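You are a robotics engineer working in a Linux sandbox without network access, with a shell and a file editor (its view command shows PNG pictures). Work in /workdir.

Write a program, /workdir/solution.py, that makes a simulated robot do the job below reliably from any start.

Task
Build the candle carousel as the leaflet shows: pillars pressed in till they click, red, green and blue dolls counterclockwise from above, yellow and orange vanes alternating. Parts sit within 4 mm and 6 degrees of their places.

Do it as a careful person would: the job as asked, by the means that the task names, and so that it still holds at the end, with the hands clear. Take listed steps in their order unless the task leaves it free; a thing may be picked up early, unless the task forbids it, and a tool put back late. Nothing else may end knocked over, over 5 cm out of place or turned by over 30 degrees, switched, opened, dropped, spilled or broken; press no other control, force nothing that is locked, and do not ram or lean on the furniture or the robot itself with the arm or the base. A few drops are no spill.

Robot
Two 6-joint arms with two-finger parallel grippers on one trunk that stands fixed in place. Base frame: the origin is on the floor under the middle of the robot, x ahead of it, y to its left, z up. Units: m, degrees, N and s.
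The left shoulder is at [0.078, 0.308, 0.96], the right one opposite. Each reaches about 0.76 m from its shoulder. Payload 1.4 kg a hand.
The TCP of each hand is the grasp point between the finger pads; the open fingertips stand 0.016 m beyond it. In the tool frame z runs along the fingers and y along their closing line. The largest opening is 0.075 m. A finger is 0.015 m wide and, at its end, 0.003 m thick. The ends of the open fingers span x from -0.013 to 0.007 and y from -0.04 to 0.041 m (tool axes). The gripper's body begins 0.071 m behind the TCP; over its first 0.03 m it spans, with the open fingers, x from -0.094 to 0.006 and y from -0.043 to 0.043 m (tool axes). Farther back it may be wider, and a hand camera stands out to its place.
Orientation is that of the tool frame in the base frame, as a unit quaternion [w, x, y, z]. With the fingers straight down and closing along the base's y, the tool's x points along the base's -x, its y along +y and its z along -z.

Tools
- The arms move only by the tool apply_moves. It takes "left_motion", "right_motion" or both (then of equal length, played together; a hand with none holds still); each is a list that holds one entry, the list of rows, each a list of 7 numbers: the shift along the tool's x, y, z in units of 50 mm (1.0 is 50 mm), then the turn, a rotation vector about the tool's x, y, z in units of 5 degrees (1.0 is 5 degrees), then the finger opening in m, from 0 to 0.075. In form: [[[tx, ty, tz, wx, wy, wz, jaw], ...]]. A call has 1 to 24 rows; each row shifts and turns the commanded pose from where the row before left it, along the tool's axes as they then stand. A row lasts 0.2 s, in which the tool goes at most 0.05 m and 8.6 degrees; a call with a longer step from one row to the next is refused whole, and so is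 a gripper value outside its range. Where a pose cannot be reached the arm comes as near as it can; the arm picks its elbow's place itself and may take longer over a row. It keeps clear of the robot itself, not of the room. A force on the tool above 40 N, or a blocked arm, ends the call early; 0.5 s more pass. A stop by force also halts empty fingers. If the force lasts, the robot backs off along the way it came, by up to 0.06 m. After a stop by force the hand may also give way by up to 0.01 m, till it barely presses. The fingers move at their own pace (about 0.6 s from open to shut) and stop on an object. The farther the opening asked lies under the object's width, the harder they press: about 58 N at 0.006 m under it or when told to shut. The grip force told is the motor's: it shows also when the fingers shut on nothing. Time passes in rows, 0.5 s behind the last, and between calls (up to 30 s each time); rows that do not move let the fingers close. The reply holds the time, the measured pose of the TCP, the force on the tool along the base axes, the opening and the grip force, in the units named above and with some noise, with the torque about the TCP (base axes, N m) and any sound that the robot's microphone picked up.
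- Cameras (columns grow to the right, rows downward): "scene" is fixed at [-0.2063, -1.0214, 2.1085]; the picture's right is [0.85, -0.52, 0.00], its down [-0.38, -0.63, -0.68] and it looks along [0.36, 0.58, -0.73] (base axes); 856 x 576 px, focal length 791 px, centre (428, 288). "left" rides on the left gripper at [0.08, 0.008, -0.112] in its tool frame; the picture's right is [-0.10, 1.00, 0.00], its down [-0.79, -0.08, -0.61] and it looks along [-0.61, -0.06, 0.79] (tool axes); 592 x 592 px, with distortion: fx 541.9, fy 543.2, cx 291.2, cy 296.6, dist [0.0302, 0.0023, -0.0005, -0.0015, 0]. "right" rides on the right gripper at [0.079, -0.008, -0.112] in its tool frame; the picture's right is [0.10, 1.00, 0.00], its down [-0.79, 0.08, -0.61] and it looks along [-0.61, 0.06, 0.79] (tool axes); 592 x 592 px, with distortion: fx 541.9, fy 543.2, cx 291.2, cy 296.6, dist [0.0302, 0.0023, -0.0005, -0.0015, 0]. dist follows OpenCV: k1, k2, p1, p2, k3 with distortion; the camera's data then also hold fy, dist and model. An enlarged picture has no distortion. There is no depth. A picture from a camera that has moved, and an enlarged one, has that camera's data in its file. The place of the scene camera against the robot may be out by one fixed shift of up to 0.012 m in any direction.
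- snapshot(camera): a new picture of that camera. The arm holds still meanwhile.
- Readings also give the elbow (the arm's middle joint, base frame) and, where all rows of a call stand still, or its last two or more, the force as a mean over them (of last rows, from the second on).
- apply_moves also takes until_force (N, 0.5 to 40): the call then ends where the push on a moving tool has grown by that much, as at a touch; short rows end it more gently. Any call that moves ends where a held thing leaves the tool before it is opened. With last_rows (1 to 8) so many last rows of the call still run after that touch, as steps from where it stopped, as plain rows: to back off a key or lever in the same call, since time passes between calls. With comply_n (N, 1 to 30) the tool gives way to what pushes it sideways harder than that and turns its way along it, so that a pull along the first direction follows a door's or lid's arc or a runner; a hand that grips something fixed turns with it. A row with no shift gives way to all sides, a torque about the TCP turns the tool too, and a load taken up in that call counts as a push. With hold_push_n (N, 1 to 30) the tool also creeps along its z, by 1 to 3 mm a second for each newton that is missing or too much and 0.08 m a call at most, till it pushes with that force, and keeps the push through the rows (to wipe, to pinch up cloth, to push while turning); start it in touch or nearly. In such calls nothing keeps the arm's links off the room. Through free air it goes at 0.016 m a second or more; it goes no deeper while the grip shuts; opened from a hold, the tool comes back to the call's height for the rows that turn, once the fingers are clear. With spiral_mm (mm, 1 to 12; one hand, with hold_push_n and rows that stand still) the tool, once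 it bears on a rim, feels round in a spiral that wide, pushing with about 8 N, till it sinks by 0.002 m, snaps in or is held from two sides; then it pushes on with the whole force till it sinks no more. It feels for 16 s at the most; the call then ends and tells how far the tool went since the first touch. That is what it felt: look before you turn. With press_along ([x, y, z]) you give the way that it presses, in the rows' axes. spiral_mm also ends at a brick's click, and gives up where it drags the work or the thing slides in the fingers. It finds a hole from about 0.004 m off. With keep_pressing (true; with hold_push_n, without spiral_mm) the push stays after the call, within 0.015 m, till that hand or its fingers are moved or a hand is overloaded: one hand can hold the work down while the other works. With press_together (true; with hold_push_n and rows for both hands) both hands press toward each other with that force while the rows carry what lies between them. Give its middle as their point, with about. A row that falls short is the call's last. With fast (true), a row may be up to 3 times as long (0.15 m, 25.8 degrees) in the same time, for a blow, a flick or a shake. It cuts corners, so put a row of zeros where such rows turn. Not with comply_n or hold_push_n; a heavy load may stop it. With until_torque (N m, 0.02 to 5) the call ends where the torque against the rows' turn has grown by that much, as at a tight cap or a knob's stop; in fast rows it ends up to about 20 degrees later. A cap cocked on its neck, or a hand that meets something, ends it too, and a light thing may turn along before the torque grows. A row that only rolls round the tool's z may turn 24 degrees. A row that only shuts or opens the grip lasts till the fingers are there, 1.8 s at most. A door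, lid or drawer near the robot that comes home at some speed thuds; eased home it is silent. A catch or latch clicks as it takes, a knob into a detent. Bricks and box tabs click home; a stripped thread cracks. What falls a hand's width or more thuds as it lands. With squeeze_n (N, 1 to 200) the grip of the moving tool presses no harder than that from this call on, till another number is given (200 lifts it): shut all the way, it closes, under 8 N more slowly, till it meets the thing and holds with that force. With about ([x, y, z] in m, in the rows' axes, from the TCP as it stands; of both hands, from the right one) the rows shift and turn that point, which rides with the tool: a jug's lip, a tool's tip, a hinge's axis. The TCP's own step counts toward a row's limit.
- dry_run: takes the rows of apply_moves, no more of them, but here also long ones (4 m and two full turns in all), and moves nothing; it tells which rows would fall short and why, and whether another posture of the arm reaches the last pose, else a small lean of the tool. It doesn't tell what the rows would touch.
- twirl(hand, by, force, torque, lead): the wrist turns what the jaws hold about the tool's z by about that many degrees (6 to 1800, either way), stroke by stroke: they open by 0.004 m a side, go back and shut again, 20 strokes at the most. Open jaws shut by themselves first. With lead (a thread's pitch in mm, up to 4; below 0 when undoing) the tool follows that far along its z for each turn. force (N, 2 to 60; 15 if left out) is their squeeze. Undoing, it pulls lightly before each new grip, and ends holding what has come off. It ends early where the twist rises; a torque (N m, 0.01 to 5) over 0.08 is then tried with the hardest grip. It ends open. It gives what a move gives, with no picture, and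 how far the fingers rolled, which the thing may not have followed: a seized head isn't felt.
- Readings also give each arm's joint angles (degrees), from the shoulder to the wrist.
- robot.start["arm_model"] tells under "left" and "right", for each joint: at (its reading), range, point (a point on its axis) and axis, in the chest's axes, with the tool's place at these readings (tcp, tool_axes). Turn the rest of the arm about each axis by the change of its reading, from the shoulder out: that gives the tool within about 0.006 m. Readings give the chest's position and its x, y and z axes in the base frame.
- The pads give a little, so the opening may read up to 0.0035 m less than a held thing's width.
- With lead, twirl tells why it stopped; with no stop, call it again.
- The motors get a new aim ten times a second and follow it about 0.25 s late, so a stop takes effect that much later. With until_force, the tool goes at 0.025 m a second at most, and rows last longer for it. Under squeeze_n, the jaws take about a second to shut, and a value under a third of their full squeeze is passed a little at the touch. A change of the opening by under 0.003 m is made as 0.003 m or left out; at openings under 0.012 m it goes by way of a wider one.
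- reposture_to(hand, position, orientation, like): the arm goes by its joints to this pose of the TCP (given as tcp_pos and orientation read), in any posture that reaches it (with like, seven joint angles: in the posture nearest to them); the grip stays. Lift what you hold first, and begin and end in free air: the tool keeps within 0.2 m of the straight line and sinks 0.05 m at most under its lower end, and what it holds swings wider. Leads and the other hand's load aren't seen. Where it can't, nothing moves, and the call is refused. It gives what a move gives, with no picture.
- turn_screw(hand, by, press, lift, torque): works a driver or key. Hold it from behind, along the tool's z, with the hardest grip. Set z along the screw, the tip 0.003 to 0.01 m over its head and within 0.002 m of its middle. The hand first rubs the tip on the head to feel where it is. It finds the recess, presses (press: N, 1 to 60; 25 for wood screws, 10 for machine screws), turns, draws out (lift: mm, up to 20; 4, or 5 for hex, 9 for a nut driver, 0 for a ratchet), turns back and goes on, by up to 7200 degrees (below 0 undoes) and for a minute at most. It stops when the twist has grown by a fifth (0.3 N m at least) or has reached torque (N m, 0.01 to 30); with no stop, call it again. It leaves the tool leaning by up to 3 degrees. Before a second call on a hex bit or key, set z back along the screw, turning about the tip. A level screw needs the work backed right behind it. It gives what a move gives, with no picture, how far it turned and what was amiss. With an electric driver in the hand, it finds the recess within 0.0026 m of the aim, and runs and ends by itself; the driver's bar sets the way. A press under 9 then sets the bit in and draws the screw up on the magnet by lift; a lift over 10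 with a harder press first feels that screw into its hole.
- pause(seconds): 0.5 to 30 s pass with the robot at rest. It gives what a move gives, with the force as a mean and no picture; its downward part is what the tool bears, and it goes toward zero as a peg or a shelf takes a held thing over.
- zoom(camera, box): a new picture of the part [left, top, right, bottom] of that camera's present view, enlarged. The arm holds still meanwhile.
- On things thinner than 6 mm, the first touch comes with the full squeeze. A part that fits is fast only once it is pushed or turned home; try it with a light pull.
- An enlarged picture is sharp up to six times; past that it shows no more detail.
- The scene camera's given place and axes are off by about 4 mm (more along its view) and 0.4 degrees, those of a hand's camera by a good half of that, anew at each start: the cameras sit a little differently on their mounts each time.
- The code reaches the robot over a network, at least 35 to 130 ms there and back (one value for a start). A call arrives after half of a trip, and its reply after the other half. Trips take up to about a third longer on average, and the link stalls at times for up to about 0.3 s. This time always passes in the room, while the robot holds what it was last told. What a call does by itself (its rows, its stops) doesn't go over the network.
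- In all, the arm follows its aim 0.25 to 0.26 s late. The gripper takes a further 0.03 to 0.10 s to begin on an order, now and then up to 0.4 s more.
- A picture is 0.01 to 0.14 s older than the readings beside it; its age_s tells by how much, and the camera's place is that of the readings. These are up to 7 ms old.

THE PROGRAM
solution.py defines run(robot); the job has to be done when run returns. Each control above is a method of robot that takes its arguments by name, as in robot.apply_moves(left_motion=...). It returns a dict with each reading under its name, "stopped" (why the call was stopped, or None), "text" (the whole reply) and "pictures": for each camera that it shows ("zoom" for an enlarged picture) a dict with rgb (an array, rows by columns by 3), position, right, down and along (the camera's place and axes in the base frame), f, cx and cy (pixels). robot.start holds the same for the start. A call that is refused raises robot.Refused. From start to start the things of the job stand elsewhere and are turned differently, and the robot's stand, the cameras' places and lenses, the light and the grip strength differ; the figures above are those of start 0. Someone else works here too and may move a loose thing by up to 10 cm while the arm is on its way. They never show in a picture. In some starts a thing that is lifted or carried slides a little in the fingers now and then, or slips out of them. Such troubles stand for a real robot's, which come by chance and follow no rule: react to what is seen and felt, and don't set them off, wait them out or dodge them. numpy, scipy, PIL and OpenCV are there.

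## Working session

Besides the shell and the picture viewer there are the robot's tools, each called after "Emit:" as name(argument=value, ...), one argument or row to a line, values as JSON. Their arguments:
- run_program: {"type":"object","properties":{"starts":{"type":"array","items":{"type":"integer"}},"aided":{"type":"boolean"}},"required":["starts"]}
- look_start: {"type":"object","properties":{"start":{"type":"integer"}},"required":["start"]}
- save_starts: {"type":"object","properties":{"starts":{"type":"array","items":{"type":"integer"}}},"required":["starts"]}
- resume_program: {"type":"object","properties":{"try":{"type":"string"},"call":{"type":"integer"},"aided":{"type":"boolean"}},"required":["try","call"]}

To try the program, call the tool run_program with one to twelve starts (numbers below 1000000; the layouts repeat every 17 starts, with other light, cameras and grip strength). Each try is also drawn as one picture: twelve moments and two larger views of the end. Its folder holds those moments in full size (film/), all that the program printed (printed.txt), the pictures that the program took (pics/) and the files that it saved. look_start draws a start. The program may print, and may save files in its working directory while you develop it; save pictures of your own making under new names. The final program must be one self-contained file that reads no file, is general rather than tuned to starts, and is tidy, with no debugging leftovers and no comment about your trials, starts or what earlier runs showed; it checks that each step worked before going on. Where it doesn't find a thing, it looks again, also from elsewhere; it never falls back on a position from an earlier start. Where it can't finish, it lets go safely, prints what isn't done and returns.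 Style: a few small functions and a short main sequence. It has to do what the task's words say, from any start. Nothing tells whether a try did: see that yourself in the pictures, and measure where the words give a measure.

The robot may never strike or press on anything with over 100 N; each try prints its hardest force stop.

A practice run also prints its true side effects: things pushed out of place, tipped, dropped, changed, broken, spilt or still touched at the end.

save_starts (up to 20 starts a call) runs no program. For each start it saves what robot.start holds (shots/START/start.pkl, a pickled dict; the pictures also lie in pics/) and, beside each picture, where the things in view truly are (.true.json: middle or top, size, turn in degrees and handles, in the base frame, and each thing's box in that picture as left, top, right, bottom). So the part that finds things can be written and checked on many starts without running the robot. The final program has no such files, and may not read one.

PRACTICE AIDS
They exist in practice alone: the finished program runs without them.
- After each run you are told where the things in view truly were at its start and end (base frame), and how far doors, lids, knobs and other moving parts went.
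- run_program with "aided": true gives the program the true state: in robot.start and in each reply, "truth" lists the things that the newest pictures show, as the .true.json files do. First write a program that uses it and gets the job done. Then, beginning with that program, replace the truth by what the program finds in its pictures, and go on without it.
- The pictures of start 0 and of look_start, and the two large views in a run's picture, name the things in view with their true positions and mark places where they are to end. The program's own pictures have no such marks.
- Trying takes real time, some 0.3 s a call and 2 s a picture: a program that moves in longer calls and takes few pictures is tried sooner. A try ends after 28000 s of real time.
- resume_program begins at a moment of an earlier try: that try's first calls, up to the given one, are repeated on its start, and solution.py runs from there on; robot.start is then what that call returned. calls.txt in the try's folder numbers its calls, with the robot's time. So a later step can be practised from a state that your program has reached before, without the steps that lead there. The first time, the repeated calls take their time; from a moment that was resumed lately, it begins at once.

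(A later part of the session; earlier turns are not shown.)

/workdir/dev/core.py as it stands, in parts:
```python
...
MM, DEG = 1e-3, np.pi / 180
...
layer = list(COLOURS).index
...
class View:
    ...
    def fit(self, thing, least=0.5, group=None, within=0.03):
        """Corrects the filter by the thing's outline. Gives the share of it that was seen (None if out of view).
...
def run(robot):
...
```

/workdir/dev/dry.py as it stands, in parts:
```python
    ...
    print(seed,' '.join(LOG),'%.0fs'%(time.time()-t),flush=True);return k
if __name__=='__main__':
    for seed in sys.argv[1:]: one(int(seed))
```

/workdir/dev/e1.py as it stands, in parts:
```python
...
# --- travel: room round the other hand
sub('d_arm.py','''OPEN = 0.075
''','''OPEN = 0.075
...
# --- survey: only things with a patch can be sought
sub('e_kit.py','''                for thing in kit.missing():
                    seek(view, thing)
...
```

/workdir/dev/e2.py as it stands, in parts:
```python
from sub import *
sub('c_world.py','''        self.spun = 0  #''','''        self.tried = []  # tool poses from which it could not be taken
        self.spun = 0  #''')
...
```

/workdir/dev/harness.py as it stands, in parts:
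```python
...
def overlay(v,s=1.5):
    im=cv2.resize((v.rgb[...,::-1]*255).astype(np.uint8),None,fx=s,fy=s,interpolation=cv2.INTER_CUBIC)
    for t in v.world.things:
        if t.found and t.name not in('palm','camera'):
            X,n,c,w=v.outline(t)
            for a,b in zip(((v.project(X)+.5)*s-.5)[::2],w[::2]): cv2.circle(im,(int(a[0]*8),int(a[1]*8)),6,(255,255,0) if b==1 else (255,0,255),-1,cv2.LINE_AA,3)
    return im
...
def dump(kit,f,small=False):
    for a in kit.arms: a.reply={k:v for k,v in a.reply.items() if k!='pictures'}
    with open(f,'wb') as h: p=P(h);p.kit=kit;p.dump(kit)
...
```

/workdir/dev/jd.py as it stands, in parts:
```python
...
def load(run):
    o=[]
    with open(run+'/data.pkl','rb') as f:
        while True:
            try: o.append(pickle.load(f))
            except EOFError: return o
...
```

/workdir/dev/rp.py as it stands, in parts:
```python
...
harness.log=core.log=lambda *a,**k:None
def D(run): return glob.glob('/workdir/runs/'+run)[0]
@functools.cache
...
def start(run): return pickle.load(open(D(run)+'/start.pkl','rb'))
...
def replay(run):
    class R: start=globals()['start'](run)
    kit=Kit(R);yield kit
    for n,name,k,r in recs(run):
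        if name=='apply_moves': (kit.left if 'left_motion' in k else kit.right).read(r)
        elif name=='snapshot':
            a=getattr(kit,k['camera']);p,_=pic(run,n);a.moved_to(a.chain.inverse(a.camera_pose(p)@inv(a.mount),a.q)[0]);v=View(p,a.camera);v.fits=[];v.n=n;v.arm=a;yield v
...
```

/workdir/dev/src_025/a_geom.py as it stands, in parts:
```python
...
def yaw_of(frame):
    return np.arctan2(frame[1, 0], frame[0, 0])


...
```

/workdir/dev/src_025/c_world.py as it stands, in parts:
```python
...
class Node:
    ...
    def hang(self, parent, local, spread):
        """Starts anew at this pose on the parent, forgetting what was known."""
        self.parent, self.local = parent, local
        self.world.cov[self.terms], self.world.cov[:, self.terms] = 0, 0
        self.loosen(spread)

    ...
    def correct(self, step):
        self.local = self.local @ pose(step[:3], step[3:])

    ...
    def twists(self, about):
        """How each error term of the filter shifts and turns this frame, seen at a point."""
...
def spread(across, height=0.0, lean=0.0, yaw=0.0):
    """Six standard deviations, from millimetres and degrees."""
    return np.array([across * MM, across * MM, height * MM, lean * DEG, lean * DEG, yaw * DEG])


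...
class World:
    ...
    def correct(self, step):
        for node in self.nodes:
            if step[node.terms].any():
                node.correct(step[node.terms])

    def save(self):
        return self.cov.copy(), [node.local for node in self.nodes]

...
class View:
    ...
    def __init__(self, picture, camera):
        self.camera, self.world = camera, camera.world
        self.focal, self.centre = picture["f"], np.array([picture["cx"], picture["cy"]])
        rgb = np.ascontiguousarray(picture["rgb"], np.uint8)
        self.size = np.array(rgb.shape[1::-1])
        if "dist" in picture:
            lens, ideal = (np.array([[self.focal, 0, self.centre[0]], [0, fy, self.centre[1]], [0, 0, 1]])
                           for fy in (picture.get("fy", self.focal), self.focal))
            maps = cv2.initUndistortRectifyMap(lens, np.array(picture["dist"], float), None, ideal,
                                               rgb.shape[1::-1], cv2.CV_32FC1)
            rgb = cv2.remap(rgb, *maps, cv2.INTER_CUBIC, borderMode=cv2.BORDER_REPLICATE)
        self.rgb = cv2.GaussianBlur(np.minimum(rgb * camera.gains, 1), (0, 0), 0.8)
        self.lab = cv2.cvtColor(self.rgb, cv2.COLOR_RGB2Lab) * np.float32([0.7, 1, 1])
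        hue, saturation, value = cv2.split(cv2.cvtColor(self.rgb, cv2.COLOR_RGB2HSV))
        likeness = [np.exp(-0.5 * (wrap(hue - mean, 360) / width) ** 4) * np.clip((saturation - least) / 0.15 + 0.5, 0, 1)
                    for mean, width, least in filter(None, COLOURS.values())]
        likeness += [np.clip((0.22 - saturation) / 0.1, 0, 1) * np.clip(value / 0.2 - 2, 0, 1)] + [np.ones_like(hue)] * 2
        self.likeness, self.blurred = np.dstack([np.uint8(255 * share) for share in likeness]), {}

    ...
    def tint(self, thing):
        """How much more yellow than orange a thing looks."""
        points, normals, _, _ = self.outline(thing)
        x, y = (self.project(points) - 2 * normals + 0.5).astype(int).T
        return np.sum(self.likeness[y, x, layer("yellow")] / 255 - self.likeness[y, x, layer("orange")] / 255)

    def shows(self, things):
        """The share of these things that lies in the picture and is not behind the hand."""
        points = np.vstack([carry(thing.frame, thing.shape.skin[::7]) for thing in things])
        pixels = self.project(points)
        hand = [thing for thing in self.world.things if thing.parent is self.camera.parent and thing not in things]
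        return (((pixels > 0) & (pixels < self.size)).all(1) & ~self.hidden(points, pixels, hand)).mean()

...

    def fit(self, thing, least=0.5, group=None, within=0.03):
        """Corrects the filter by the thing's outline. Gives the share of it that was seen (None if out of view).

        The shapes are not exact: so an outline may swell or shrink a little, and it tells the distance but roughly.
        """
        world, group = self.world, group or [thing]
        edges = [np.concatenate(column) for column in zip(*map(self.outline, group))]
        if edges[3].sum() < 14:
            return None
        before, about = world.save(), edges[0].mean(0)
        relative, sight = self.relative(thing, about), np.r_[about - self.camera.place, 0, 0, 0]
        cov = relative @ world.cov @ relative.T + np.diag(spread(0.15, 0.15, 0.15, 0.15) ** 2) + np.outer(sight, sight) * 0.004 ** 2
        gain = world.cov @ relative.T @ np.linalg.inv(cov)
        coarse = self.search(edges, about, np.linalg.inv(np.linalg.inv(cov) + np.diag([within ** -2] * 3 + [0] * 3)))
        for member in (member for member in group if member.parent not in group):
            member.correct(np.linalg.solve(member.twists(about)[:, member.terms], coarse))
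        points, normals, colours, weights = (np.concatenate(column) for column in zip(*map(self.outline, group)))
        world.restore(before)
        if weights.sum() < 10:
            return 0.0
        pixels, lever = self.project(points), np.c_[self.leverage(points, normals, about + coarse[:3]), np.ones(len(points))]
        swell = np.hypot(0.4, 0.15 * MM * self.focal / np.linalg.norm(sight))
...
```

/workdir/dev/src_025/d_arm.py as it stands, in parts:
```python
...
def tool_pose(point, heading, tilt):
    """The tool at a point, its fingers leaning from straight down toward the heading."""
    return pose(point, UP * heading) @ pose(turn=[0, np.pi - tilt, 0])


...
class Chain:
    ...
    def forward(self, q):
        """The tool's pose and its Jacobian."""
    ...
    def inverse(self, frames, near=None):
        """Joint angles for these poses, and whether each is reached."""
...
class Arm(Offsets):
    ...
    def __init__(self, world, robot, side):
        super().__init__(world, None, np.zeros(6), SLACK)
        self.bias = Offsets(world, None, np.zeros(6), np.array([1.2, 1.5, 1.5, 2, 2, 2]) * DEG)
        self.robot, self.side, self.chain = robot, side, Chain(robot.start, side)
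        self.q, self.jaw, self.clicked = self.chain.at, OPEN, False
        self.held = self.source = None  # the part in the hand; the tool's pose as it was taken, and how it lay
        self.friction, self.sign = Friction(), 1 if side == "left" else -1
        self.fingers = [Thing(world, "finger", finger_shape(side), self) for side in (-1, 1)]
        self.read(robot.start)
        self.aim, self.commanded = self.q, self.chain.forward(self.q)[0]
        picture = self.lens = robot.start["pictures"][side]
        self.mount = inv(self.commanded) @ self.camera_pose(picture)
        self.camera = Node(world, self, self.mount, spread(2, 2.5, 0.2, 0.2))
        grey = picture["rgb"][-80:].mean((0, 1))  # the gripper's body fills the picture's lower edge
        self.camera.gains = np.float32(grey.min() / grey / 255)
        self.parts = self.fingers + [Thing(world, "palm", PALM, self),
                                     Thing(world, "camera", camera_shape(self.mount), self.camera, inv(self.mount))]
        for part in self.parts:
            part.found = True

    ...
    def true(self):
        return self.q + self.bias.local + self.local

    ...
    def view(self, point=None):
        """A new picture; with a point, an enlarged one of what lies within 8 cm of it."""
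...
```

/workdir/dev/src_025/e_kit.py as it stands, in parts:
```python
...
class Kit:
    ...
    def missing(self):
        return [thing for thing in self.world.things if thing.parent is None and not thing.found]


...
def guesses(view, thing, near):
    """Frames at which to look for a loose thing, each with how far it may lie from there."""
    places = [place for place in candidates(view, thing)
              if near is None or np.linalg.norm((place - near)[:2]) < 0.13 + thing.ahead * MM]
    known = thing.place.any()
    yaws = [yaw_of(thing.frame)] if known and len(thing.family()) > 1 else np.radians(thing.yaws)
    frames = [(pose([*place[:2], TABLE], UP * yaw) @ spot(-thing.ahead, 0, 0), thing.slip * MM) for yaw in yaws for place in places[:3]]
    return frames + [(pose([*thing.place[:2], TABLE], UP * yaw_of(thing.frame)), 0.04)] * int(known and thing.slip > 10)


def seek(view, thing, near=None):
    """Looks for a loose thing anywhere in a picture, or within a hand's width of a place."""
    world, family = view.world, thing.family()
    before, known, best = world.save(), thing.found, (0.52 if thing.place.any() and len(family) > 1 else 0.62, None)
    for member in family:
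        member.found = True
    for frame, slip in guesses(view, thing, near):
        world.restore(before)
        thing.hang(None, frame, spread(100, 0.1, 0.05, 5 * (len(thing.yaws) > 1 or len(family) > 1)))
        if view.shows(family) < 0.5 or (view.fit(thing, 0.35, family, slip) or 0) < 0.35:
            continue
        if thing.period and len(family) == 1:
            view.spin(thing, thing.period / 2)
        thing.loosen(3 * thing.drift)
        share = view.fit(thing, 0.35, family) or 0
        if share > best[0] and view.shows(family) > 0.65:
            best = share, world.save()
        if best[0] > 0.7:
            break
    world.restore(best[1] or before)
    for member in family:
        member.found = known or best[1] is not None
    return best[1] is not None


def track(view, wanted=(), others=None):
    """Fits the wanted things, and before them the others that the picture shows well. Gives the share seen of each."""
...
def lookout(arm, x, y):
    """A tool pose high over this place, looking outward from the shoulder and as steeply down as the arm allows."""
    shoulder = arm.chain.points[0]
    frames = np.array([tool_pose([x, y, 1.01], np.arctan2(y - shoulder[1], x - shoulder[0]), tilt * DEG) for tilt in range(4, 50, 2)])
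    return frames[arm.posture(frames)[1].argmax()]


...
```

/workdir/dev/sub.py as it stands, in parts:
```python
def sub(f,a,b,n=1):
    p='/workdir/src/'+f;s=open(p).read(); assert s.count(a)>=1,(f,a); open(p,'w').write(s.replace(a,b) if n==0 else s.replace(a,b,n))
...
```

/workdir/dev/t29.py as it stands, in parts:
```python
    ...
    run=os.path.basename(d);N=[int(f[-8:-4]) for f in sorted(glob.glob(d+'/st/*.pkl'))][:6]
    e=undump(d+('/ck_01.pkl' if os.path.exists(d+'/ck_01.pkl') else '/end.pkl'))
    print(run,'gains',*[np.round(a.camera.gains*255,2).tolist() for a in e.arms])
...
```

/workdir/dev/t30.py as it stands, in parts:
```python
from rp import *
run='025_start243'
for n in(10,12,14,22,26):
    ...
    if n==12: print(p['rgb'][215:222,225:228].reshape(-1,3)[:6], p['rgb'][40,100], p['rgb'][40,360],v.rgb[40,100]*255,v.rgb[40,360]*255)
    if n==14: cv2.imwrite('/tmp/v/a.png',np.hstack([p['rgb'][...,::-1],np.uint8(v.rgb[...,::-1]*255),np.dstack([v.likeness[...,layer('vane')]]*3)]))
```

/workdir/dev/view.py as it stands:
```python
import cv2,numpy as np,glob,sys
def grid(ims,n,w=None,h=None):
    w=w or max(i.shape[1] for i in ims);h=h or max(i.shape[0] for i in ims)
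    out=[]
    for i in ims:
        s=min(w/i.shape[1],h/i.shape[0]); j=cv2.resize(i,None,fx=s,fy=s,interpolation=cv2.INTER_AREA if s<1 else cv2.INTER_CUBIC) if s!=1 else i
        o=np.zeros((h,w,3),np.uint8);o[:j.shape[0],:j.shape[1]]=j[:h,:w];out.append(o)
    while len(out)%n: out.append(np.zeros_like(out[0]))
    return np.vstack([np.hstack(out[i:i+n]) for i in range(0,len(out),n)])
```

```bash
cd /workdir/dev; cat sub.py build.py; cat > surv.py <<'E'
"""surv.py prefixes : replay the first surveys, errors against the truth"""
from rp import *
def truth(seed):
    T={}
    for c in('scene','left','right'):
        t=json.load(open('/workdir/shots/%d/pics/000_%s.true.json'%(seed%17,c)));t=t['things'] if isinstance(t,dict) else t
        for x in t: T[(x['name'],tuple(x['centre']))]=x
    return list(T.values())
def one(run):
    seed=int(run.split('start')[1]);it=replay(run);kit=next(it);n=0;notes=[]
    for v in it:
        arm=v.arm
        v.fit(arm.fingers[0],0.65,arm.fingers);sh=track(v)
        notes+=['%d:%s%.2f'%(v.n,t.name[:4],s) for t,s in sh.items() if s<.5 and t.name in('base','holder','rack','bridge','hub')]
        for t in kit.missing():
            if isinstance(t,Loose): seek(v,t)
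        kit.tints+=[v.tint(x) if x.found else 0 for x in kit.vanes]
        n+=1
        if n==12 or n==6 and not kit.missing() and (np.abs(kit.tints)>20).sum()>=5 or v.n>30: break
    T=truth(seed);E=[]
    for t in kit.world.things:
        if t.found and isinstance(t,Loose) and t.name not in('holder','rack'):
            C=[x for x in T if t.name.replace(' doll',' c') in x['name']]
            if C: E.append(min(np.linalg.norm((x['centre']-t.place)[:2]) for x in C)*1e3)
    sd=np.sqrt(np.diag(kit.world.cov))
    return '%-13s n%d err %s miss %s %s  L%s R%s sd0 %.2f'%(run,n,np.round(E).astype(int).tolist(),[t.name for t in kit.missing()],notes,(kit.left.bias.local/DEG).round(1).tolist(),(kit.right.bias.local/DEG).round(1).tolist(),sd[kit.left.bias.terms][0]/DEG),np.median(E)
if __name__=='__main__':
    import multiprocessing as mp
    runs=[os.path.basename(d) for p in sys.argv[1:] for d in sorted(glob.glob('/workdir/runs/'+p+'*')) if os.path.exists(d+'/ck_01.pkl') or 'start243' in d]
    R=mp.Pool(2).map(one,runs,1)
    for r in R: print(r[0])
    print('mean of medians %.1f'%np.mean([r[1] for r in R]))
E
time python3 surv.py 021 023 024 025
```

```text
def sub(f,a,b,n=1):
    p='/workdir/src/'+f;s=open(p).read(); assert s.count(a)>=1,(f,a); open(p,'w').write(s.replace(a,b) if n==0 else s.replace(a,b,n))
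def between(f,a,b,new):
    p='/workdir/src/'+f;s=open(p).read();i=s.index(a);j=s.index(b,i) if b else len(s);open(p,'w').write(s[:i]+new+s[j:])
import glob
open('/workdir/dev/core.py','w').write(''.join(open(f).read() for f in sorted(glob.glob('/workdir/src/[a-z]_*.py'))).rstrip()+'\n')
021_start13   n6 err [10, 17, 21, 13, 16, 14, 12, 9, 10, 205] miss [] []  L[-1.7, -0.7, 0.9, 1.8, -2.0, -0.5] R[0.8, 0.6, -0.6, 0.3, 0.1, 0.9] sd0 0.34
021_start19   n12 err [20, 23, 20, 12, 17, 24, 30, 24] miss ['tea light'] []  L[2.6, 0.3, -0.8, -0.1, 1.4, -0.2] R[-1.3, -1.1, 1.3, 2.7, 1.9, 0.3] sd0 0.29
021_start21   n6 err [22, 29, 32, 23, 28, 25, 20, 19, 177, 21] miss [] []  L[1.5, 0.5, -1.4, -3.1, -0.3, 3.7] R[-1.7, -1.1, 0.8, -1.4, 0.6, 1.5] sd0 0.36
021_start23   n6 err [7, 7, 9, 7, 6, 7, 9, 8, 11, 95] miss [] []  L[-0.7, 0.1, -0.5, 0.5, -0.1, -0.7] R[0.8, -0.4, -0.4, -1.2, -0.2, 3.3] sd0 0.37
023_start100  n6 err [32, 28, 27, 23, 24, 46, 23, 26, 18] miss [] []  L[-2.6, -1.0, 0.4, -2.3, -0.9, 0.3] R[-0.1, 3.5, -3.7, -2.6, -0.1, 0.7] sd0 0.41
023_start103  n6 err [14, 11, 10, 13, 11, 12, 16, 19, 107, 9] miss [] []  L[-0.1, -0.2, -0.5, -1.5, 2.3, 0.0] R[-1.1, 2.7, -2.5, 0.2, -1.2, 3.5] sd0 0.40
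023_start105  n12 err [4, 3, 2, 3, 3, 3, 6, 6, 6, 94] miss [] ['18:base0.12', '22:base0.12', '24:base0.01', '28:base0.10']  L[-0.0, -1.1, 0.7, -1.3, -0.0, -0.8] R[0.5, 0.8, -1.4, 0.4, 1.6, -1.5] sd0 0.30
023_start111  n12 err [13, 15, 19, 17, 14, 12, 14, 16] miss ['tea light'] ['33:base0.24']  L[0.5, -0.1, -0.4, -1.7, -2.0, -1.0] R[-0.3, -0.2, -0.3, 0.2, 1.5, -0.3] sd0 0.28
024_start203  n6 err [13, 19, 19, 16, 15, 14, 16, 17, 17, 138] miss [] []  L[-1.1, -0.2, 0.2, 1.6, -0.4, -3.2] R[2.5, 0.2, -0.9, -2.3, 2.4, 1.1] sd0 0.37
024_start206  n12 err [21, 25, 21, 13, 19, 25, 30, 26, 32] miss [] []  L[2.7, 0.5, -1.0, -0.2, 1.5, -0.2] R[-1.3, -1.3, 2.0, 2.4, 1.9, 0.7] sd0 0.29
024_start216  n6 err [16, 20, 22, 15, 18, 19, 18, 23, 19] miss [] []  L[2.1, 0.1, -0.8, -1.6, 2.0, 2.9] R[-1.4, -0.5, 0.4, 1.3, 1.0, 2.8] sd0 0.38
024_start218  n12 err [36, 37, 33, 33, 31, 29, 45, 48, 122, 40] miss ['rack'] ['30:base0.12', '35:base0.09', '35:brid0.45']  L[2.5, -0.3, 0.4, 0.4, -2.0, -0.1] R[-2.3, -0.3, 1.3, 2.4, 0.2, 0.9] sd0 0.31
025_start235  n6 err [32, 35, 33, 30, 29, 27, 44, 41, 127, 45] miss [] []  L[2.2, 0.5, -0.8, 0.6, -2.2, -0.5] R[-2.7, -1.1, 1.2, 4.5, -0.7, 3.8] sd0 0.38
025_start238  n6 err [5, 4, 3, 4, 6, 5, 5, 4] miss [] []  L[-0.3, 0.1, -0.4, 1.1, -1.4, 0.3] R[-0.1, -0.5, 0.2, 0.2, -1.8, -2.6] sd0 0.35
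025_start243  n12 err [5, 7, 6, 7, 7, 6] miss ['rack', 'tea light', 'tea light', 'tea light'] []  L[0.7, -0.4, -0.2, -0.9, 0.5, 0.4] R[-0.5, 1.0, -0.8, 1.5, -0.4, -4.6] sd0 0.35
025_start246  n6 err [42, 47, 48, 34, 31, 39, 54, 122, 19, 28] miss [] ['10:base0.44']  L[3.8, 0.3, -0.6, 1.2, 0.2, -0.0] R[-1.1, -2.0, 0.4, 2.7, -0.2, 2.0] sd0 0.50
mean of medians 19.1
real	0m54.628s
user	1m44.996s
sys	0m0.936s
```

```bash
cd /workdir/dev; cp -r ../src src_026pre; PYTHONPATH=. python3 - <<'E'
from sub import *
sub('c_world.py','def fit(self, thing, least=0.5, group=None, within=0.03):','def fit(self, thing, least=0.5, group=None, within=spread(30, 30, 90, 90)):')
sub('c_world.py','np.diag([within ** -2] * 3 + [0] * 3)','np.diag(within ** -2)')
sub('e_kit.py','''        thing.hang(None, frame, spread(100, 0.1, 0.05, 5 * (len(thing.yaws) > 1 or len(family) > 1)))
        if view.shows(family) < 0.5 or (view.fit(thing, 0.35, family, slip) or 0) < 0.35:''','''        thing.hang(None, frame, spread(0, 0.1, 0.05) + 100 * thing.drift)
        if view.shows(family) < 0.5 or (view.fit(thing, 0.35, family, spread(slip, slip, 90, 5)) or 0) < 0.35:''')
sub('e_kit.py','thing.slip * MM) for yaw','thing.slip) for yaw')
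sub('e_kit.py','yaw_of(thing.frame)), 0.04)]','yaw_of(thing.frame)), 40)]')
E
python3 build.py; time python3 surv.py 021 023 024 025
```

```text
021_start13   n6 err [7, 8, 8, 7, 7, 7, 8, 7, 8, 214] miss [] []  L[-0.5, 0.1, 0.0, 1.8, -2.0, -1.0] R[-0.1, -0.4, 0.6, 0.9, 0.3, 1.6] sd0 0.36
021_start19   n12 err [8, 8, 6, 4, 6, 10, 12, 9] miss ['tea light'] []  L[1.4, -0.2, -0.2, -0.0, 1.5, 0.2] R[-0.1, 0.2, 0.1, 2.2, 2.0, 0.3] sd0 0.31
021_start21   n6 err [19, 23, 24, 19, 23, 21, 16, 15, 169, 15] miss [] []  L[0.9, 0.2, -1.1, -3.1, -0.3, 4.2] R[-1.4, -0.3, -0.3, -1.4, 0.5, 1.0] sd0 0.39
021_start23   n6 err [5, 5, 6, 5, 4, 5, 6, 5, 7, 98] miss [] []  L[-0.5, 0.2, -0.6, 0.4, -0.1, -0.9] R[0.7, -0.5, -0.3, -1.0, -0.2, 3.6] sd0 0.40
023_start100  n6 err [10, 12, 13, 12, 11, 7, 6, 5, 6] miss [] []  L[0.5, -0.4, -0.2, -2.3, -1.0, -0.8] R[-0.7, -0.1, -0.6, -0.8, -0.1, 4.0] sd0 0.42
023_start103  n6 err [8, 11, 14, 12, 11, 10, 6, 7, 99, 8] miss [] []  L[1.7, -0.1, -0.6, -1.5, 2.2, -0.4] R[-1.5, 0.3, -0.4, 1.4, -1.4, 5.4] sd0 0.40
023_start105  n6 err [5, 9, 9, 7, 8, 8, 5, 5, 4, 97] miss [] []  L[0.4, -0.4, -0.1, -1.3, -0.1, -1.5] R[-0.1, 0.1, -0.5, 0.7, 1.3, -0.9] sd0 0.38
023_start111  n6 err [9, 9, 11, 11, 9, 8, 7, 7, 7] miss [] []  L[0.0, -0.4, -0.3, -1.6, -2.1, -0.8] R[0.1, 0.3, -0.7, -0.1, 1.4, -0.7] sd0 0.40
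024_start203  n6 err [9, 14, 14, 11, 11, 11, 11, 12, 139, 12] miss [] []  L[-0.8, -0.4, 0.4, 1.5, -0.5, -3.6] R[2.3, -0.2, -0.4, -2.2, 2.6, 1.4] sd0 0.37
024_start206  n6 err [8, 9, 7, 4, 7, 12, 10, 10, 14] miss [] []  L[1.3, -0.1, -0.3, -0.2, 1.5, -0.1] R[-0.2, 0.6, -0.1, 2.3, 1.7, 0.4] sd0 0.38
024_start216  n6 err [12, 14, 16, 11, 13, 12, 14, 11, 12] miss [] []  L[1.6, -0.1, -0.5, -1.6, 2.1, 3.1] R[-1.0, -0.2, 0.1, 0.8, 0.9, 2.3] sd0 0.42
024_start218  n12 err [11, 10, 8, 10, 8, 9, 14, 15, 100] miss ['tea light'] ['30:base0.12', '35:base0.10']  L[-0.0, -0.4, 0.6, 0.4, -2.0, 0.2] R[-2.1, 0.0, 0.5, 2.5, -1.8, 2.0] sd0 0.30
025_start235  n6 err [11, 11, 9, 10, 9, 9, 15, 14, 101, 16] miss [] []  L[0.2, -0.2, 0.0, 0.5, -2.1, 0.2] R[-2.0, -0.3, 0.6, 2.5, -1.8, 2.3] sd0 0.39
025_start238  n6 err [4, 4, 3, 4, 5, 4, 4, 4] miss [] []  L[-0.4, 0.0, -0.3, 1.2, -1.4, 0.4] R[-0.1, -0.3, 0.1, 0.2, -1.9, -2.7] sd0 0.38
025_start243  n12 err [14, 16, 13, 14, 14, 16, 18] miss ['tea light', 'tea light'] []  L[1.8, -0.4, -0.3, -0.9, 0.5, 0.4] R[-1.3, -0.3, 0.3, 2.3, -0.7, -4.6] sd0 0.32
025_start246  n6 err [6, 8, 9, 5, 6, 6, 7, 8, 7, 108] miss [] []  L[-0.7, 0.5, -0.8, 1.3, 0.4, 1.6] R[0.8, -0.4, -0.3, -1.6, -0.1, 0.2] sd0 0.41
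mean of medians 9.8
real	0m49.124s
user	1m35.275s
sys	0m1.161s
```

```bash
cd /workdir/dev; cat > surv2.py <<'E'
"""anchor the things at their true places and read off the joint biases"""
from surv import *
def one(run):
    seed=int(run.split('start')[1]);it=replay(run);kit=next(it);n=0;w=kit.world
    for v in it:
        v.fit(v.arm.fingers[0],0.65,v.arm.fingers);track(v)
        for t in kit.missing():
            if isinstance(t,Loose): seek(v,t)
        n+=1
        if n==6: break
    T=truth(seed);res=[]
    for rep in range(2):
      for t in w.things:
        if t.found and isinstance(t,Loose) and t.name not in('holder','rack'):
            C=[x for x in T if t.name.replace(' doll',' c') in x['name']]
            e=min([(x['centre']-t.place)[:2] for x in C],key=np.linalg.norm)
            if np.linalg.norm(e)>.03: continue
            if rep: res.append(round(np.linalg.norm(e)*1e3,1));continue
            H=t.twists(t.place)[:2];K=w.cov@H.T@np.linalg.inv(H@w.cov@H.T+np.eye(2)*.0007**2);w.correct(K@e);w.cov-=K@H@w.cov
    return run,np.r_[kit.left.bias.local,kit.right.bias.local]/DEG,res
if __name__=='__main__':
    import multiprocessing as mp
    runs=[os.path.basename(d) for p in sys.argv[1:] for d in sorted(glob.glob('/workdir/runs/'+p+'*')) if os.path.exists(d+'/ck_01.pkl') or 'start243' in d]
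    R=mp.Pool(2).map(one,runs,1);seen={}
    for r in R: print('%-13s'%r[0],int(r[0].split('start')[1])%17,r[1].round(1).tolist(),max(r[2]));seen[int(r[0].split('start')[1])%17]=r[1]
    B=np.array(list(seen.values()));print('rms',np.sqrt((B**2).mean(0)).round(2).tolist(),'mean',B.mean(0).round(2).tolist())
E
python3 surv2.py 019 020 021 023 024 025
```

```text
multiprocessing.pool.RemoteTraceback: 
"""
Traceback (most recent call last):
  File "/workdir/dev/surv2.py", line 16, in one
    e=min([(x['centre']-t.place)[:2] for x in C],key=np.linalg.norm)
ValueError: min() iterable argument is empty
"""

The above exception was the direct cause of the following exception:

Traceback (most recent call last):
  File "/workdir/dev/surv2.py", line 24, in <module>
    R=mp.Pool(2).map(one,runs,1);seen={}
ValueError: min() iterable argument is empty
```

```bash
cd /workdir/dev; sed -i 's/^            e=min(\[/            if not C: continue\n            e=min([/' surv2.py; python3 surv2.py 019 020 021 023 024 025
```

```text
019_start0    0 [-0.5, 0.7, -1.1, 1.2, -1.3, 0.2, -0.1, -0.2, -0.2, -0.0, -1.8, -2.8] 0.7
019_start13   13 [-0.7, 1.3, -1.6, 2.0, -2.0, -1.2, -0.1, 0.4, -0.4, 0.6, 0.2, 1.4] 0.5
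019_start16   16 [0.0, 0.9, -1.4, 1.6, -0.3, -3.8, 0.8, -1.3, 0.8, -2.1, 2.1, 1.1] 0.6
019_start5    5 [0.3, -1.1, 0.7, -0.8, 0.4, 0.5, 0.0, 1.7, -1.5, 1.8, -1.0, -5.2] 0.6
020_start0    0 [-0.6, 0.7, -1.1, 1.2, -1.3, 0.2, -0.2, -0.1, -0.2, -0.0, -1.9, -2.8] 0.8
020_start1    1 [1.0, -1.5, 1.3, -1.7, 2.1, 0.4, -0.9, 0.7, -0.9, 1.3, -1.4, 4.6] 0.6
020_start13   13 [-0.7, 1.3, -1.6, 2.0, -2.0, -1.2, -0.1, 0.6, -0.6, 0.8, 0.3, 1.5] 0.5
020_start16   16 [0.0, 1.0, -1.4, 1.6, -0.3, -3.9, 0.9, -1.3, 0.8, -2.1, 2.1, 1.1] 0.6
021_start13   13 [-0.7, 1.4, -1.7, 2.0, -2.0, -1.2, -0.1, 0.6, -0.6, 0.8, 0.2, 1.5] 0.5
021_start19   2 [0.6, -0.3, -0.1, -0.1, 1.4, 0.2, 0.7, 0.9, -0.7, 1.6, 2.1, -0.1] 0.5
021_start21   4 [-0.3, -3.1, 3.2, -3.6, -0.3, 4.4, 0.1, -1.0, 0.4, -1.2, 0.5, 1.0] 1.1
021_start23   6 [0.1, 0.0, -0.4, 0.4, -0.1, -0.5, 0.2, -1.1, 0.4, -1.0, -0.1, 3.5] 0.6
023_start100  15 [0.1, -2.3, 2.1, -2.5, -1.0, -0.4, -0.2, -0.7, -0.1, -0.7, -0.1, 3.8] 1.2
023_start103  1 [0.9, -1.6, 1.3, -1.6, 2.2, 0.2, -0.9, 0.6, -0.8, 1.3, -1.5, 4.8] 0.7
023_start105  3 [0.1, -1.5, 1.3, -1.5, -0.1, -1.0, 0.3, 0.2, -0.6, 0.6, 1.4, -1.1] 0.8
023_start111  9 [-0.6, -1.7, 1.3, -1.7, -2.1, -0.6, 0.8, 0.2, -0.6, -0.1, 1.5, -0.7] 0.8
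024_start203  16 [-0.0, 1.0, -1.3, 1.6, -0.5, -4.0, 1.4, -1.0, 0.4, -1.9, 2.6, 1.9] 1.0
024_start206  2 [0.7, -0.4, 0.1, -0.3, 1.6, 0.3, 0.5, 1.7, -1.5, 2.1, 1.8, -0.1] 0.8
024_start216  12 [0.5, -1.5, 1.3, -1.8, 2.1, 3.3, -0.0, 0.3, -0.4, 0.7, 0.8, 2.1] 0.8
024_start218  14 [-0.9, 0.3, -0.6, 0.6, -2.2, -0.0, -1.2, 1.5, -1.1, 1.9, -1.9, 1.8] 0.7
025_start235  14 [-0.9, 0.2, -0.4, 0.5, -2.1, 0.0, -1.3, 1.2, -1.0, 2.0, -1.9, 1.9] 0.7
025_start238  0 [-0.5, 0.7, -1.1, 1.2, -1.4, 0.3, -0.3, -0.0, -0.3, 0.1, -2.0, -2.9] 0.6
025_start243  5 [0.2, -1.3, 0.9, -1.0, 0.4, 0.4, -0.0, 1.1, -1.1, 1.8, -1.0, -5.1] 0.9
025_start246  8 [0.1, 0.8, -1.2, 1.3, 0.4, 1.8, 0.1, -1.1, 0.5, -1.6, -0.1, -0.1] 0.9
rms [0.52, 1.49, 1.45, 1.74, 1.42, 1.95, 0.64, 0.91, 0.72, 1.31, 1.37, 2.68] mean [-0.04, -0.67, 0.38, -0.5, -0.21, 0.2, 0.04, 0.06, -0.39, 0.2, 0.16, 0.76]
```

```bash
cd /workdir/dev; cat > surv3.py <<'E'
from surv2 import *
import multiprocessing as mp
runs=[os.path.basename(d) for p in sys.argv[1:] for d in sorted(glob.glob('/workdir/runs/'+p+'*')) if os.path.exists(d+'/ck_01.pkl') or 'start243' in d]
R=mp.Pool(2).map(one,runs,1);seen={int(r[0].split('start')[1])%17:r for r in R};pickle.dump(seen,open('biases.pkl','wb'))
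class R0: start=start(runs[0])
k=Kit(R0)
for name,f in [('look .38,.12',lambda a:lookout(a,.38,.12*a.sign)),('look .43,.32',lambda a:lookout(a,.43,.32*a.sign)),('start',lambda a:tool_pose([.29,.3*a.sign,.98],0,0))]+[('x%.2f z%.2f t%d'%(x,z,t),lambda a,x=x,z=z,t=t:tool_pose([x,.3*a.sign,z],0,t*DEG)) for x in(.35,.45,.55) for z in(.76,.9) for t in(0,20,45)]:
    E=[]
    for i,a in enumerate(k.arms):
        q=a.chain.inverse(f(a))[0];J=a.chain.forward(q)[1][:3]
        E+=[J@(r[1][6*i:6*i+6]*DEG)*1e3 for r in seen.values()]
    print(name,'rms',np.sqrt((np.array(E)**2).mean(0)),'mean',np.mean(E,0))
E
python3 surv3.py 019 020 021 023 024 025
```

```text
look .38,.12 rms [1.7 2.3 3.1] mean [ 0.1 -0.   1.8]
look .43,.32 rms [2.4 1.5 3.2] mean [ 0.4 -0.1  1.8]
start rms [2.1 2.1 1.6] mean [ 0.5 -0.2  1. ]
x0.35 z0.76 t0 rms [3.6 1.8 2.4] mean [ 1.7 -0.1  1.3]
x0.35 z0.76 t20 rms [3.4 1.8 3.6] mean [ 1.7 -0.1  1.5]
x0.35 z0.76 t45 rms [2.8 1.8 6.1] mean [ 1.6 -0.1  1.8]
x0.35 z0.90 t0 rms [2.6 1.8 1.7] mean [ 1.  -0.1  1.3]
x0.35 z0.90 t20 rms [2.5 1.8 2.3] mean [ 1.  -0.1  1.6]
x0.35 z0.90 t45 rms [2.  1.8 3.3] mean [ 0.9 -0.1  1.8]
x0.45 z0.76 t0 rms [4.2 1.6 3.8] mean [ 1.7 -0.1  1.9]
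x0.45 z0.76 t20 rms [3.7 1.6 5. ] mean [ 1.7 -0.1  2.1]
x0.45 z0.76 t45 rms [2.9 1.6 7.1] mean [ 1.6 -0.1  2.3]
x0.45 z0.90 t0 rms [3.1 1.6 3.2] mean [ 1.  -0.1  1.9]
x0.45 z0.90 t20 rms [2.6 1.6 4. ] mean [ 1.  -0.1  2.1]
x0.45 z0.90 t45 rms [2.  1.6 5.2] mean [ 0.9 -0.1  2.3]
x0.55 z0.76 t0 rms [6.1 1.9 4.4] mean [ 1.8 -0.   2.1]
x0.55 z0.76 t20 rms [4.3 2.  6.4] mean [1.7 0.  2.6]
x0.55 z0.76 t45 rms [3.1 2.  8.3] mean [1.6 0.  2.9]
x0.55 z0.90 t0 rms [5.3 1.7 3.4] mean [ 1.5 -0.   1.9]
x0.55 z0.90 t20 rms [3.2 2.  5.9] mean [1.  0.  2.6]
x0.55 z0.90 t45 rms [2.  2.  7.1] mean [0.9 0.  2.9]
```

```bash
cd /workdir/dev; PYTHONPATH=. python3 - <<'E'
from sub import *
sub('d_arm.py','np.array([1.2, 1.5, 1.5, 2, 2, 2]) * DEG)','np.full(6, 2.5 * DEG))')
sub('d_arm.py','''        self.aim, self.commanded = self.q, self.chain.forward(self.q)[0]
        picture = self.lens''','''        self.aim, self.commanded = self.q, self.chain.forward(self.q)[0]
        world.narrow(self.twists(self.place)[:3], 4 * MM)  # the fingertips lie near their reading, however they are turned
        picture = self.lens''')
sub('c_world.py','''    def save(self):''','''    def narrow(self, terms, error):
        """Takes it as known that these sums of error terms are 0, give or take so much."""
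        shared = terms @ self.cov
        self.cov -= shared.T @ np.linalg.solve(shared @ terms.T + error ** 2 * np.eye(len(terms)), shared)

    def save(self):''')
E
python3 build.py; time python3 surv.py 019 020 021 023 024 025
```

```text
019_start0    n6 err [2, 2, 1, 2, 3, 2, 1, 2] miss [] []  L[-0.5, 0.5, -0.9, 1.2, -1.3, 0.1] R[-0.0, -0.1, -0.1, 0.0, -1.8, -2.7] sd0 0.35
019_start13   n6 err [5, 6, 7, 6, 6, 5, 6, 5, 5, 213] miss [] []  L[-0.7, 0.4, -0.5, 1.9, -2.0, -1.0] R[0.0, 0.0, 0.0, 0.9, 0.2, 1.5] sd0 0.34
019_start16   n6 err [5, 8, 9, 7, 6, 7, 6, 7, 140, 6] miss [] []  L[-0.4, 0.1, -0.3, 1.5, -0.3, -3.5] R[1.6, -1.4, 1.1, -2.5, 2.2, 1.3] sd0 0.36
019_start5    n6 err [11, 12, 9, 11, 11, 14, 11, 15, 17] miss [] []  L[1.4, -0.3, -0.2, -0.8, 0.4, 0.1] R[-0.6, 1.1, -1.0, 2.6, -0.9, -4.3] sd0 0.37
020_start0    n6 err [3, 2, 2, 2, 3, 2, 1, 2] miss [] []  L[-0.5, 0.4, -0.8, 1.2, -1.3, 0.2] R[-0.1, -0.1, -0.1, -0.0, -1.8, -2.8] sd0 0.35
020_start1    n6 err [6, 9, 11, 10, 9, 7, 6, 8, 8, 99] miss [] []  L[1.6, -0.6, 0.3, -1.7, 2.1, -0.2] R[-1.4, 0.5, -0.6, 1.5, -1.4, 5.1] sd0 0.38
020_start13   n6 err [5, 6, 6, 6, 6, 5, 6, 5, 5, 213] miss [] []  L[-0.7, 0.4, -0.5, 1.9, -2.0, -1.0] R[0.0, 0.0, -0.0, 0.9, 0.3, 1.6] sd0 0.34
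020_start16   n6 err [5, 8, 8, 6, 6, 6, 6, 6, 139, 6] miss [] []  L[-0.4, 0.2, -0.4, 1.5, -0.3, -3.6] R[1.5, -1.4, 1.1, -2.5, 2.1, 1.2] sd0 0.36
021_start13   n6 err [5, 6, 7, 6, 6, 5, 6, 5, 5, 212] miss [] []  L[-0.8, 0.5, -0.6, 2.0, -2.0, -1.1] R[0.1, 0.0, 0.0, 0.8, 0.3, 1.6] sd0 0.34
021_start19   n12 err [6, 7, 5, 3, 5, 8, 8, 11] miss ['tea light'] []  L[1.2, -0.3, -0.1, -0.1, 1.5, 0.2] R[0.1, 0.7, -0.6, 2.3, 2.0, 0.4] sd0 0.29
021_start21   n6 err [12, 14, 15, 12, 14, 13, 9, 8, 8, 167] miss [] []  L[0.3, -1.3, 0.9, -3.5, -0.3, 4.2] R[-0.6, -0.6, 0.1, -1.3, 0.5, 1.4] sd0 0.36
021_start23   n6 err [2, 3, 3, 3, 2, 3, 3, 3, 3, 102] miss [] []  L[-0.2, 0.3, -0.6, 0.5, -0.1, -0.7] R[0.3, -1.3, 0.6, -1.1, -0.2, 3.4] sd0 0.38
023_start100  n6 err [7, 8, 9, 9, 8, 5, 3, 4, 4] miss [] []  L[0.3, -1.1, 0.8, -2.5, -1.0, -0.8] R[-0.4, -0.6, -0.0, -0.9, 0.0, 4.2] sd0 0.38
023_start103  n6 err [7, 10, 12, 11, 10, 8, 6, 7, 99, 7] miss [] []  L[1.7, -0.5, 0.0, -1.6, 2.2, -0.3] R[-1.7, 0.7, -0.9, 1.5, -1.5, 5.0] sd0 0.37
023_start105  n6 err [3, 6, 6, 5, 6, 5, 3, 4, 3, 96] miss [] []  L[0.3, -0.9, 0.6, -1.5, -0.1, -1.4] R[0.4, 0.3, -0.6, 0.7, 1.5, -0.6] sd0 0.36
023_start111  n12 err [8, 9, 11, 11, 9, 6, 6, 5] miss ['tea light'] ['33:base0.23']  L[-0.3, -0.4, 0.2, -1.8, -2.0, -1.0] R[0.4, 0.6, -1.0, -0.0, 1.4, -0.4] sd0 0.29
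024_start203  n6 err [5, 8, 8, 6, 6, 7, 6, 140, 6, 5] miss [] []  L[-0.3, 0.3, -0.4, 1.7, -0.5, -3.7] R[2.1, -1.2, 0.7, -2.3, 2.9, 2.0] sd0 0.35
024_start206  n6 err [6, 7, 6, 3, 5, 9, 8, 11, 7] miss [] []  L[1.2, -0.0, -0.3, -0.2, 1.6, -0.0] R[0.2, 1.2, -1.0, 2.5, 1.8, 0.5] sd0 0.36
024_start216  n6 err [9, 11, 12, 8, 10, 9, 11, 9, 10] miss [] []  L[1.4, -0.5, 0.0, -1.7, 2.1, 3.2] R[-0.6, 0.1, -0.3, 1.0, 1.0, 2.7] sd0 0.39
024_start218  n12 err [8, 7, 5, 6, 5, 6, 10, 11, 96] miss ['tea light'] ['30:base0.13', '35:base0.09']  L[-0.4, -0.4, 0.5, 0.4, -2.0, 0.1] R[-1.9, 1.0, -0.8, 2.8, -2.0, 2.0] sd0 0.29
025_start235  n6 err [7, 7, 5, 5, 5, 5, 9, 9, 95, 10] miss [] []  L[-0.4, -0.1, -0.1, 0.6, -2.1, -0.0] R[-1.7, 0.8, -0.5, 2.5, -2.0, 2.2] sd0 0.35
025_start238  n6 err [4, 3, 3, 3, 5, 3, 3, 3] miss [] []  L[-0.5, 0.2, -0.5, 1.2, -1.4, 0.2] R[-0.2, -0.2, -0.1, 0.2, -1.9, -2.7] sd0 0.36
025_start243  n12 err [7, 9, 7, 8, 8, 8] miss ['rack', 'tea light', 'tea light', 'tea light'] []  L[0.9, -0.5, -0.1, -0.9, 0.5, 0.2] R[-0.7, 1.0, -0.9, 1.9, -0.5, -4.5] sd0 0.37
025_start246  n6 err [3, 4, 7, 2, 4, 3, 4, 4, 3, 111] miss [] []  L[-0.3, 0.8, -1.1, 1.4, 0.4, 1.7] R[0.4, -1.1, 0.7, -2.0, -0.1, 0.0] sd0 0.38
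mean of medians 6.6
real	1m22.885s
user	2m30.121s
sys	0m1.517s
```

```bash
cd /workdir/dev; PYTHONPATH=. python3 - <<'E'
from sub import *
sub('c_world.py','''        self.rgb = cv2.GaussianBlur(np.minimum(rgb * camera.gains, 1), (0, 0), 0.8)
''','''        even = rgb * camera.gains
        even += np.clip((rgb - np.float32(235)) / 15, 0, 1) * (even.max(2, keepdims=True) - even)  # a full channel may be brighter
        self.rgb = cv2.GaussianBlur(np.minimum(even, 1), (0, 0), 0.8)
''')
E
python3 build.py; cat > surv4.py <<'E'
from surv import *
run=sys.argv[1];it=replay(run);kit=next(it);ims=[]
for v in it:
    v.fit(v.arm.fingers[0],0.65,v.arm.fingers);track(v)
    for t in kit.missing():
        if isinstance(t,Loose): seek(v,t)
    print(v.n,v.arm.side,v.camera.gains*255,' '.join(v.fits),'| missing',[t.name for t in kit.missing()])
    if v.arm.side=='right': ims.append(overlay(v,1));ims.append(np.dstack([v.likeness[...,layer('white')]]*2+[v.likeness[...,layer('vane')]]))
    if len(ims)>=12: break
cv2.imwrite('/tmp/v/a.png',grid(ims,4,400,400))
E
python3 surv4.py 025_start243 | cut -c1-400
```

```text
4 left [1. 1. 1.] finger:0.79 base:0.81 base:0.82 holder:0.12 holder:0.15 holder:0.11 holder:0.11 holder:0.13 holder:0.10 holder:0.12 holder:0.12 holder:0.14 holder:0.13 holder:0.12 holder:0.09 holder:0.15 holder:0.16 holder:0.11 holder:0.09 holder:0.15 holder:0.14 bridge:0.54 bridge:0.54 bridge:0.16 bridge:0.55 bridge:0.55 bridge:0.32 bridge:0.16 bridge:0.18 bridge:0.08 bridge:0.21 bridge:0.14 hu
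6 left [1. 1. 1.] finger:0.76 base:0.81 reddol:0.80 holder:0.12 holder:0.16 holder:0.11 holder:0.18 holder:0.15 holder:0.18 bridge:0.93 bridge:0.93 greend:0.72 greend:0.72 bluedo:0.71 bluedo:0.72 | missing ['holder', 'rack', 'hub', 'tea light', 'tea light', 'tea light']
8 left [1. 1. 1.] finger:0.74 reddol:0.66 greend:0.78 holder:0.67 holder:0.67 holder:0.16 holder:0.66 holder:0.67 holder:0.49 holder:0.50 holder:0.39 holder:0.40 holder:0.40 holder:0.41 holder:0.50 holder:0.51 holder:0.41 holder:0.41 holder:0.51 holder:0.51 rack:0.18 rack:0.10 rack:0.10 rack:0.10 rack:0.09 hub:0.86 hub:0.87 | missing ['rack', 'tea light', 'tea light', 'tea light']
10 right [1.  0.8 0.7] finger:0.72 base:0.78 tealig:0.71 tealig:0.72 tealig:0.75 tealig:0.27 tealig:0.27 | missing ['rack', 'tea light', 'tea light']
12 right [1.  0.8 0.7] finger:0.71 tealig:0.69 rack:0.80 rack:0.88 rack:0.87 rack:0.89 rack:0.09 rack:0.09 tealig:0.72 tealig:0.73 tealig:0.72 tealig:0.73 | missing ['rack']
14 right [1.  0.8 0.7] finger:0.74 tealig:0.61 tealig:0.61 | missing ['rack']
16 left [1. 1. 1.] finger:0.76 base:0.80 bridge:0.91 greend:0.73 reddol:0.76 bluedo:0.68 tealig:0.57 | missing ['rack']
18 left [1. 1. 1.] finger:0.74 hub:0.89 | missing ['rack']
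20 left [1. 1. 1.] finger:0.75 base:0.79 turnta:0.62 holder:0.85 pillar:0.76 greend:0.80 tealig:0.67 rack:0.24 rack:0.09 rack:0.12 rack:0.07 rack:0.12 | missing ['rack']
22 right [1.  0.8 0.7] finger:0.74 base:0.79 tealig:0.70 tealig:0.65 tealig:0.52 | missing ['rack']
24 right [1.  0.8 0.7] finger:0.75 tealig:0.75 | missing ['rack']
26 right [1.  0.8 0.7] finger:0.73 base:0.80 tealig:0.59 tealig:0.53 rack:0.68 rack:0.68 rack:0.60 rack:0.68 rack:0.67 rack:0.67 rack:0.14 rack:0.16 | missing []
```

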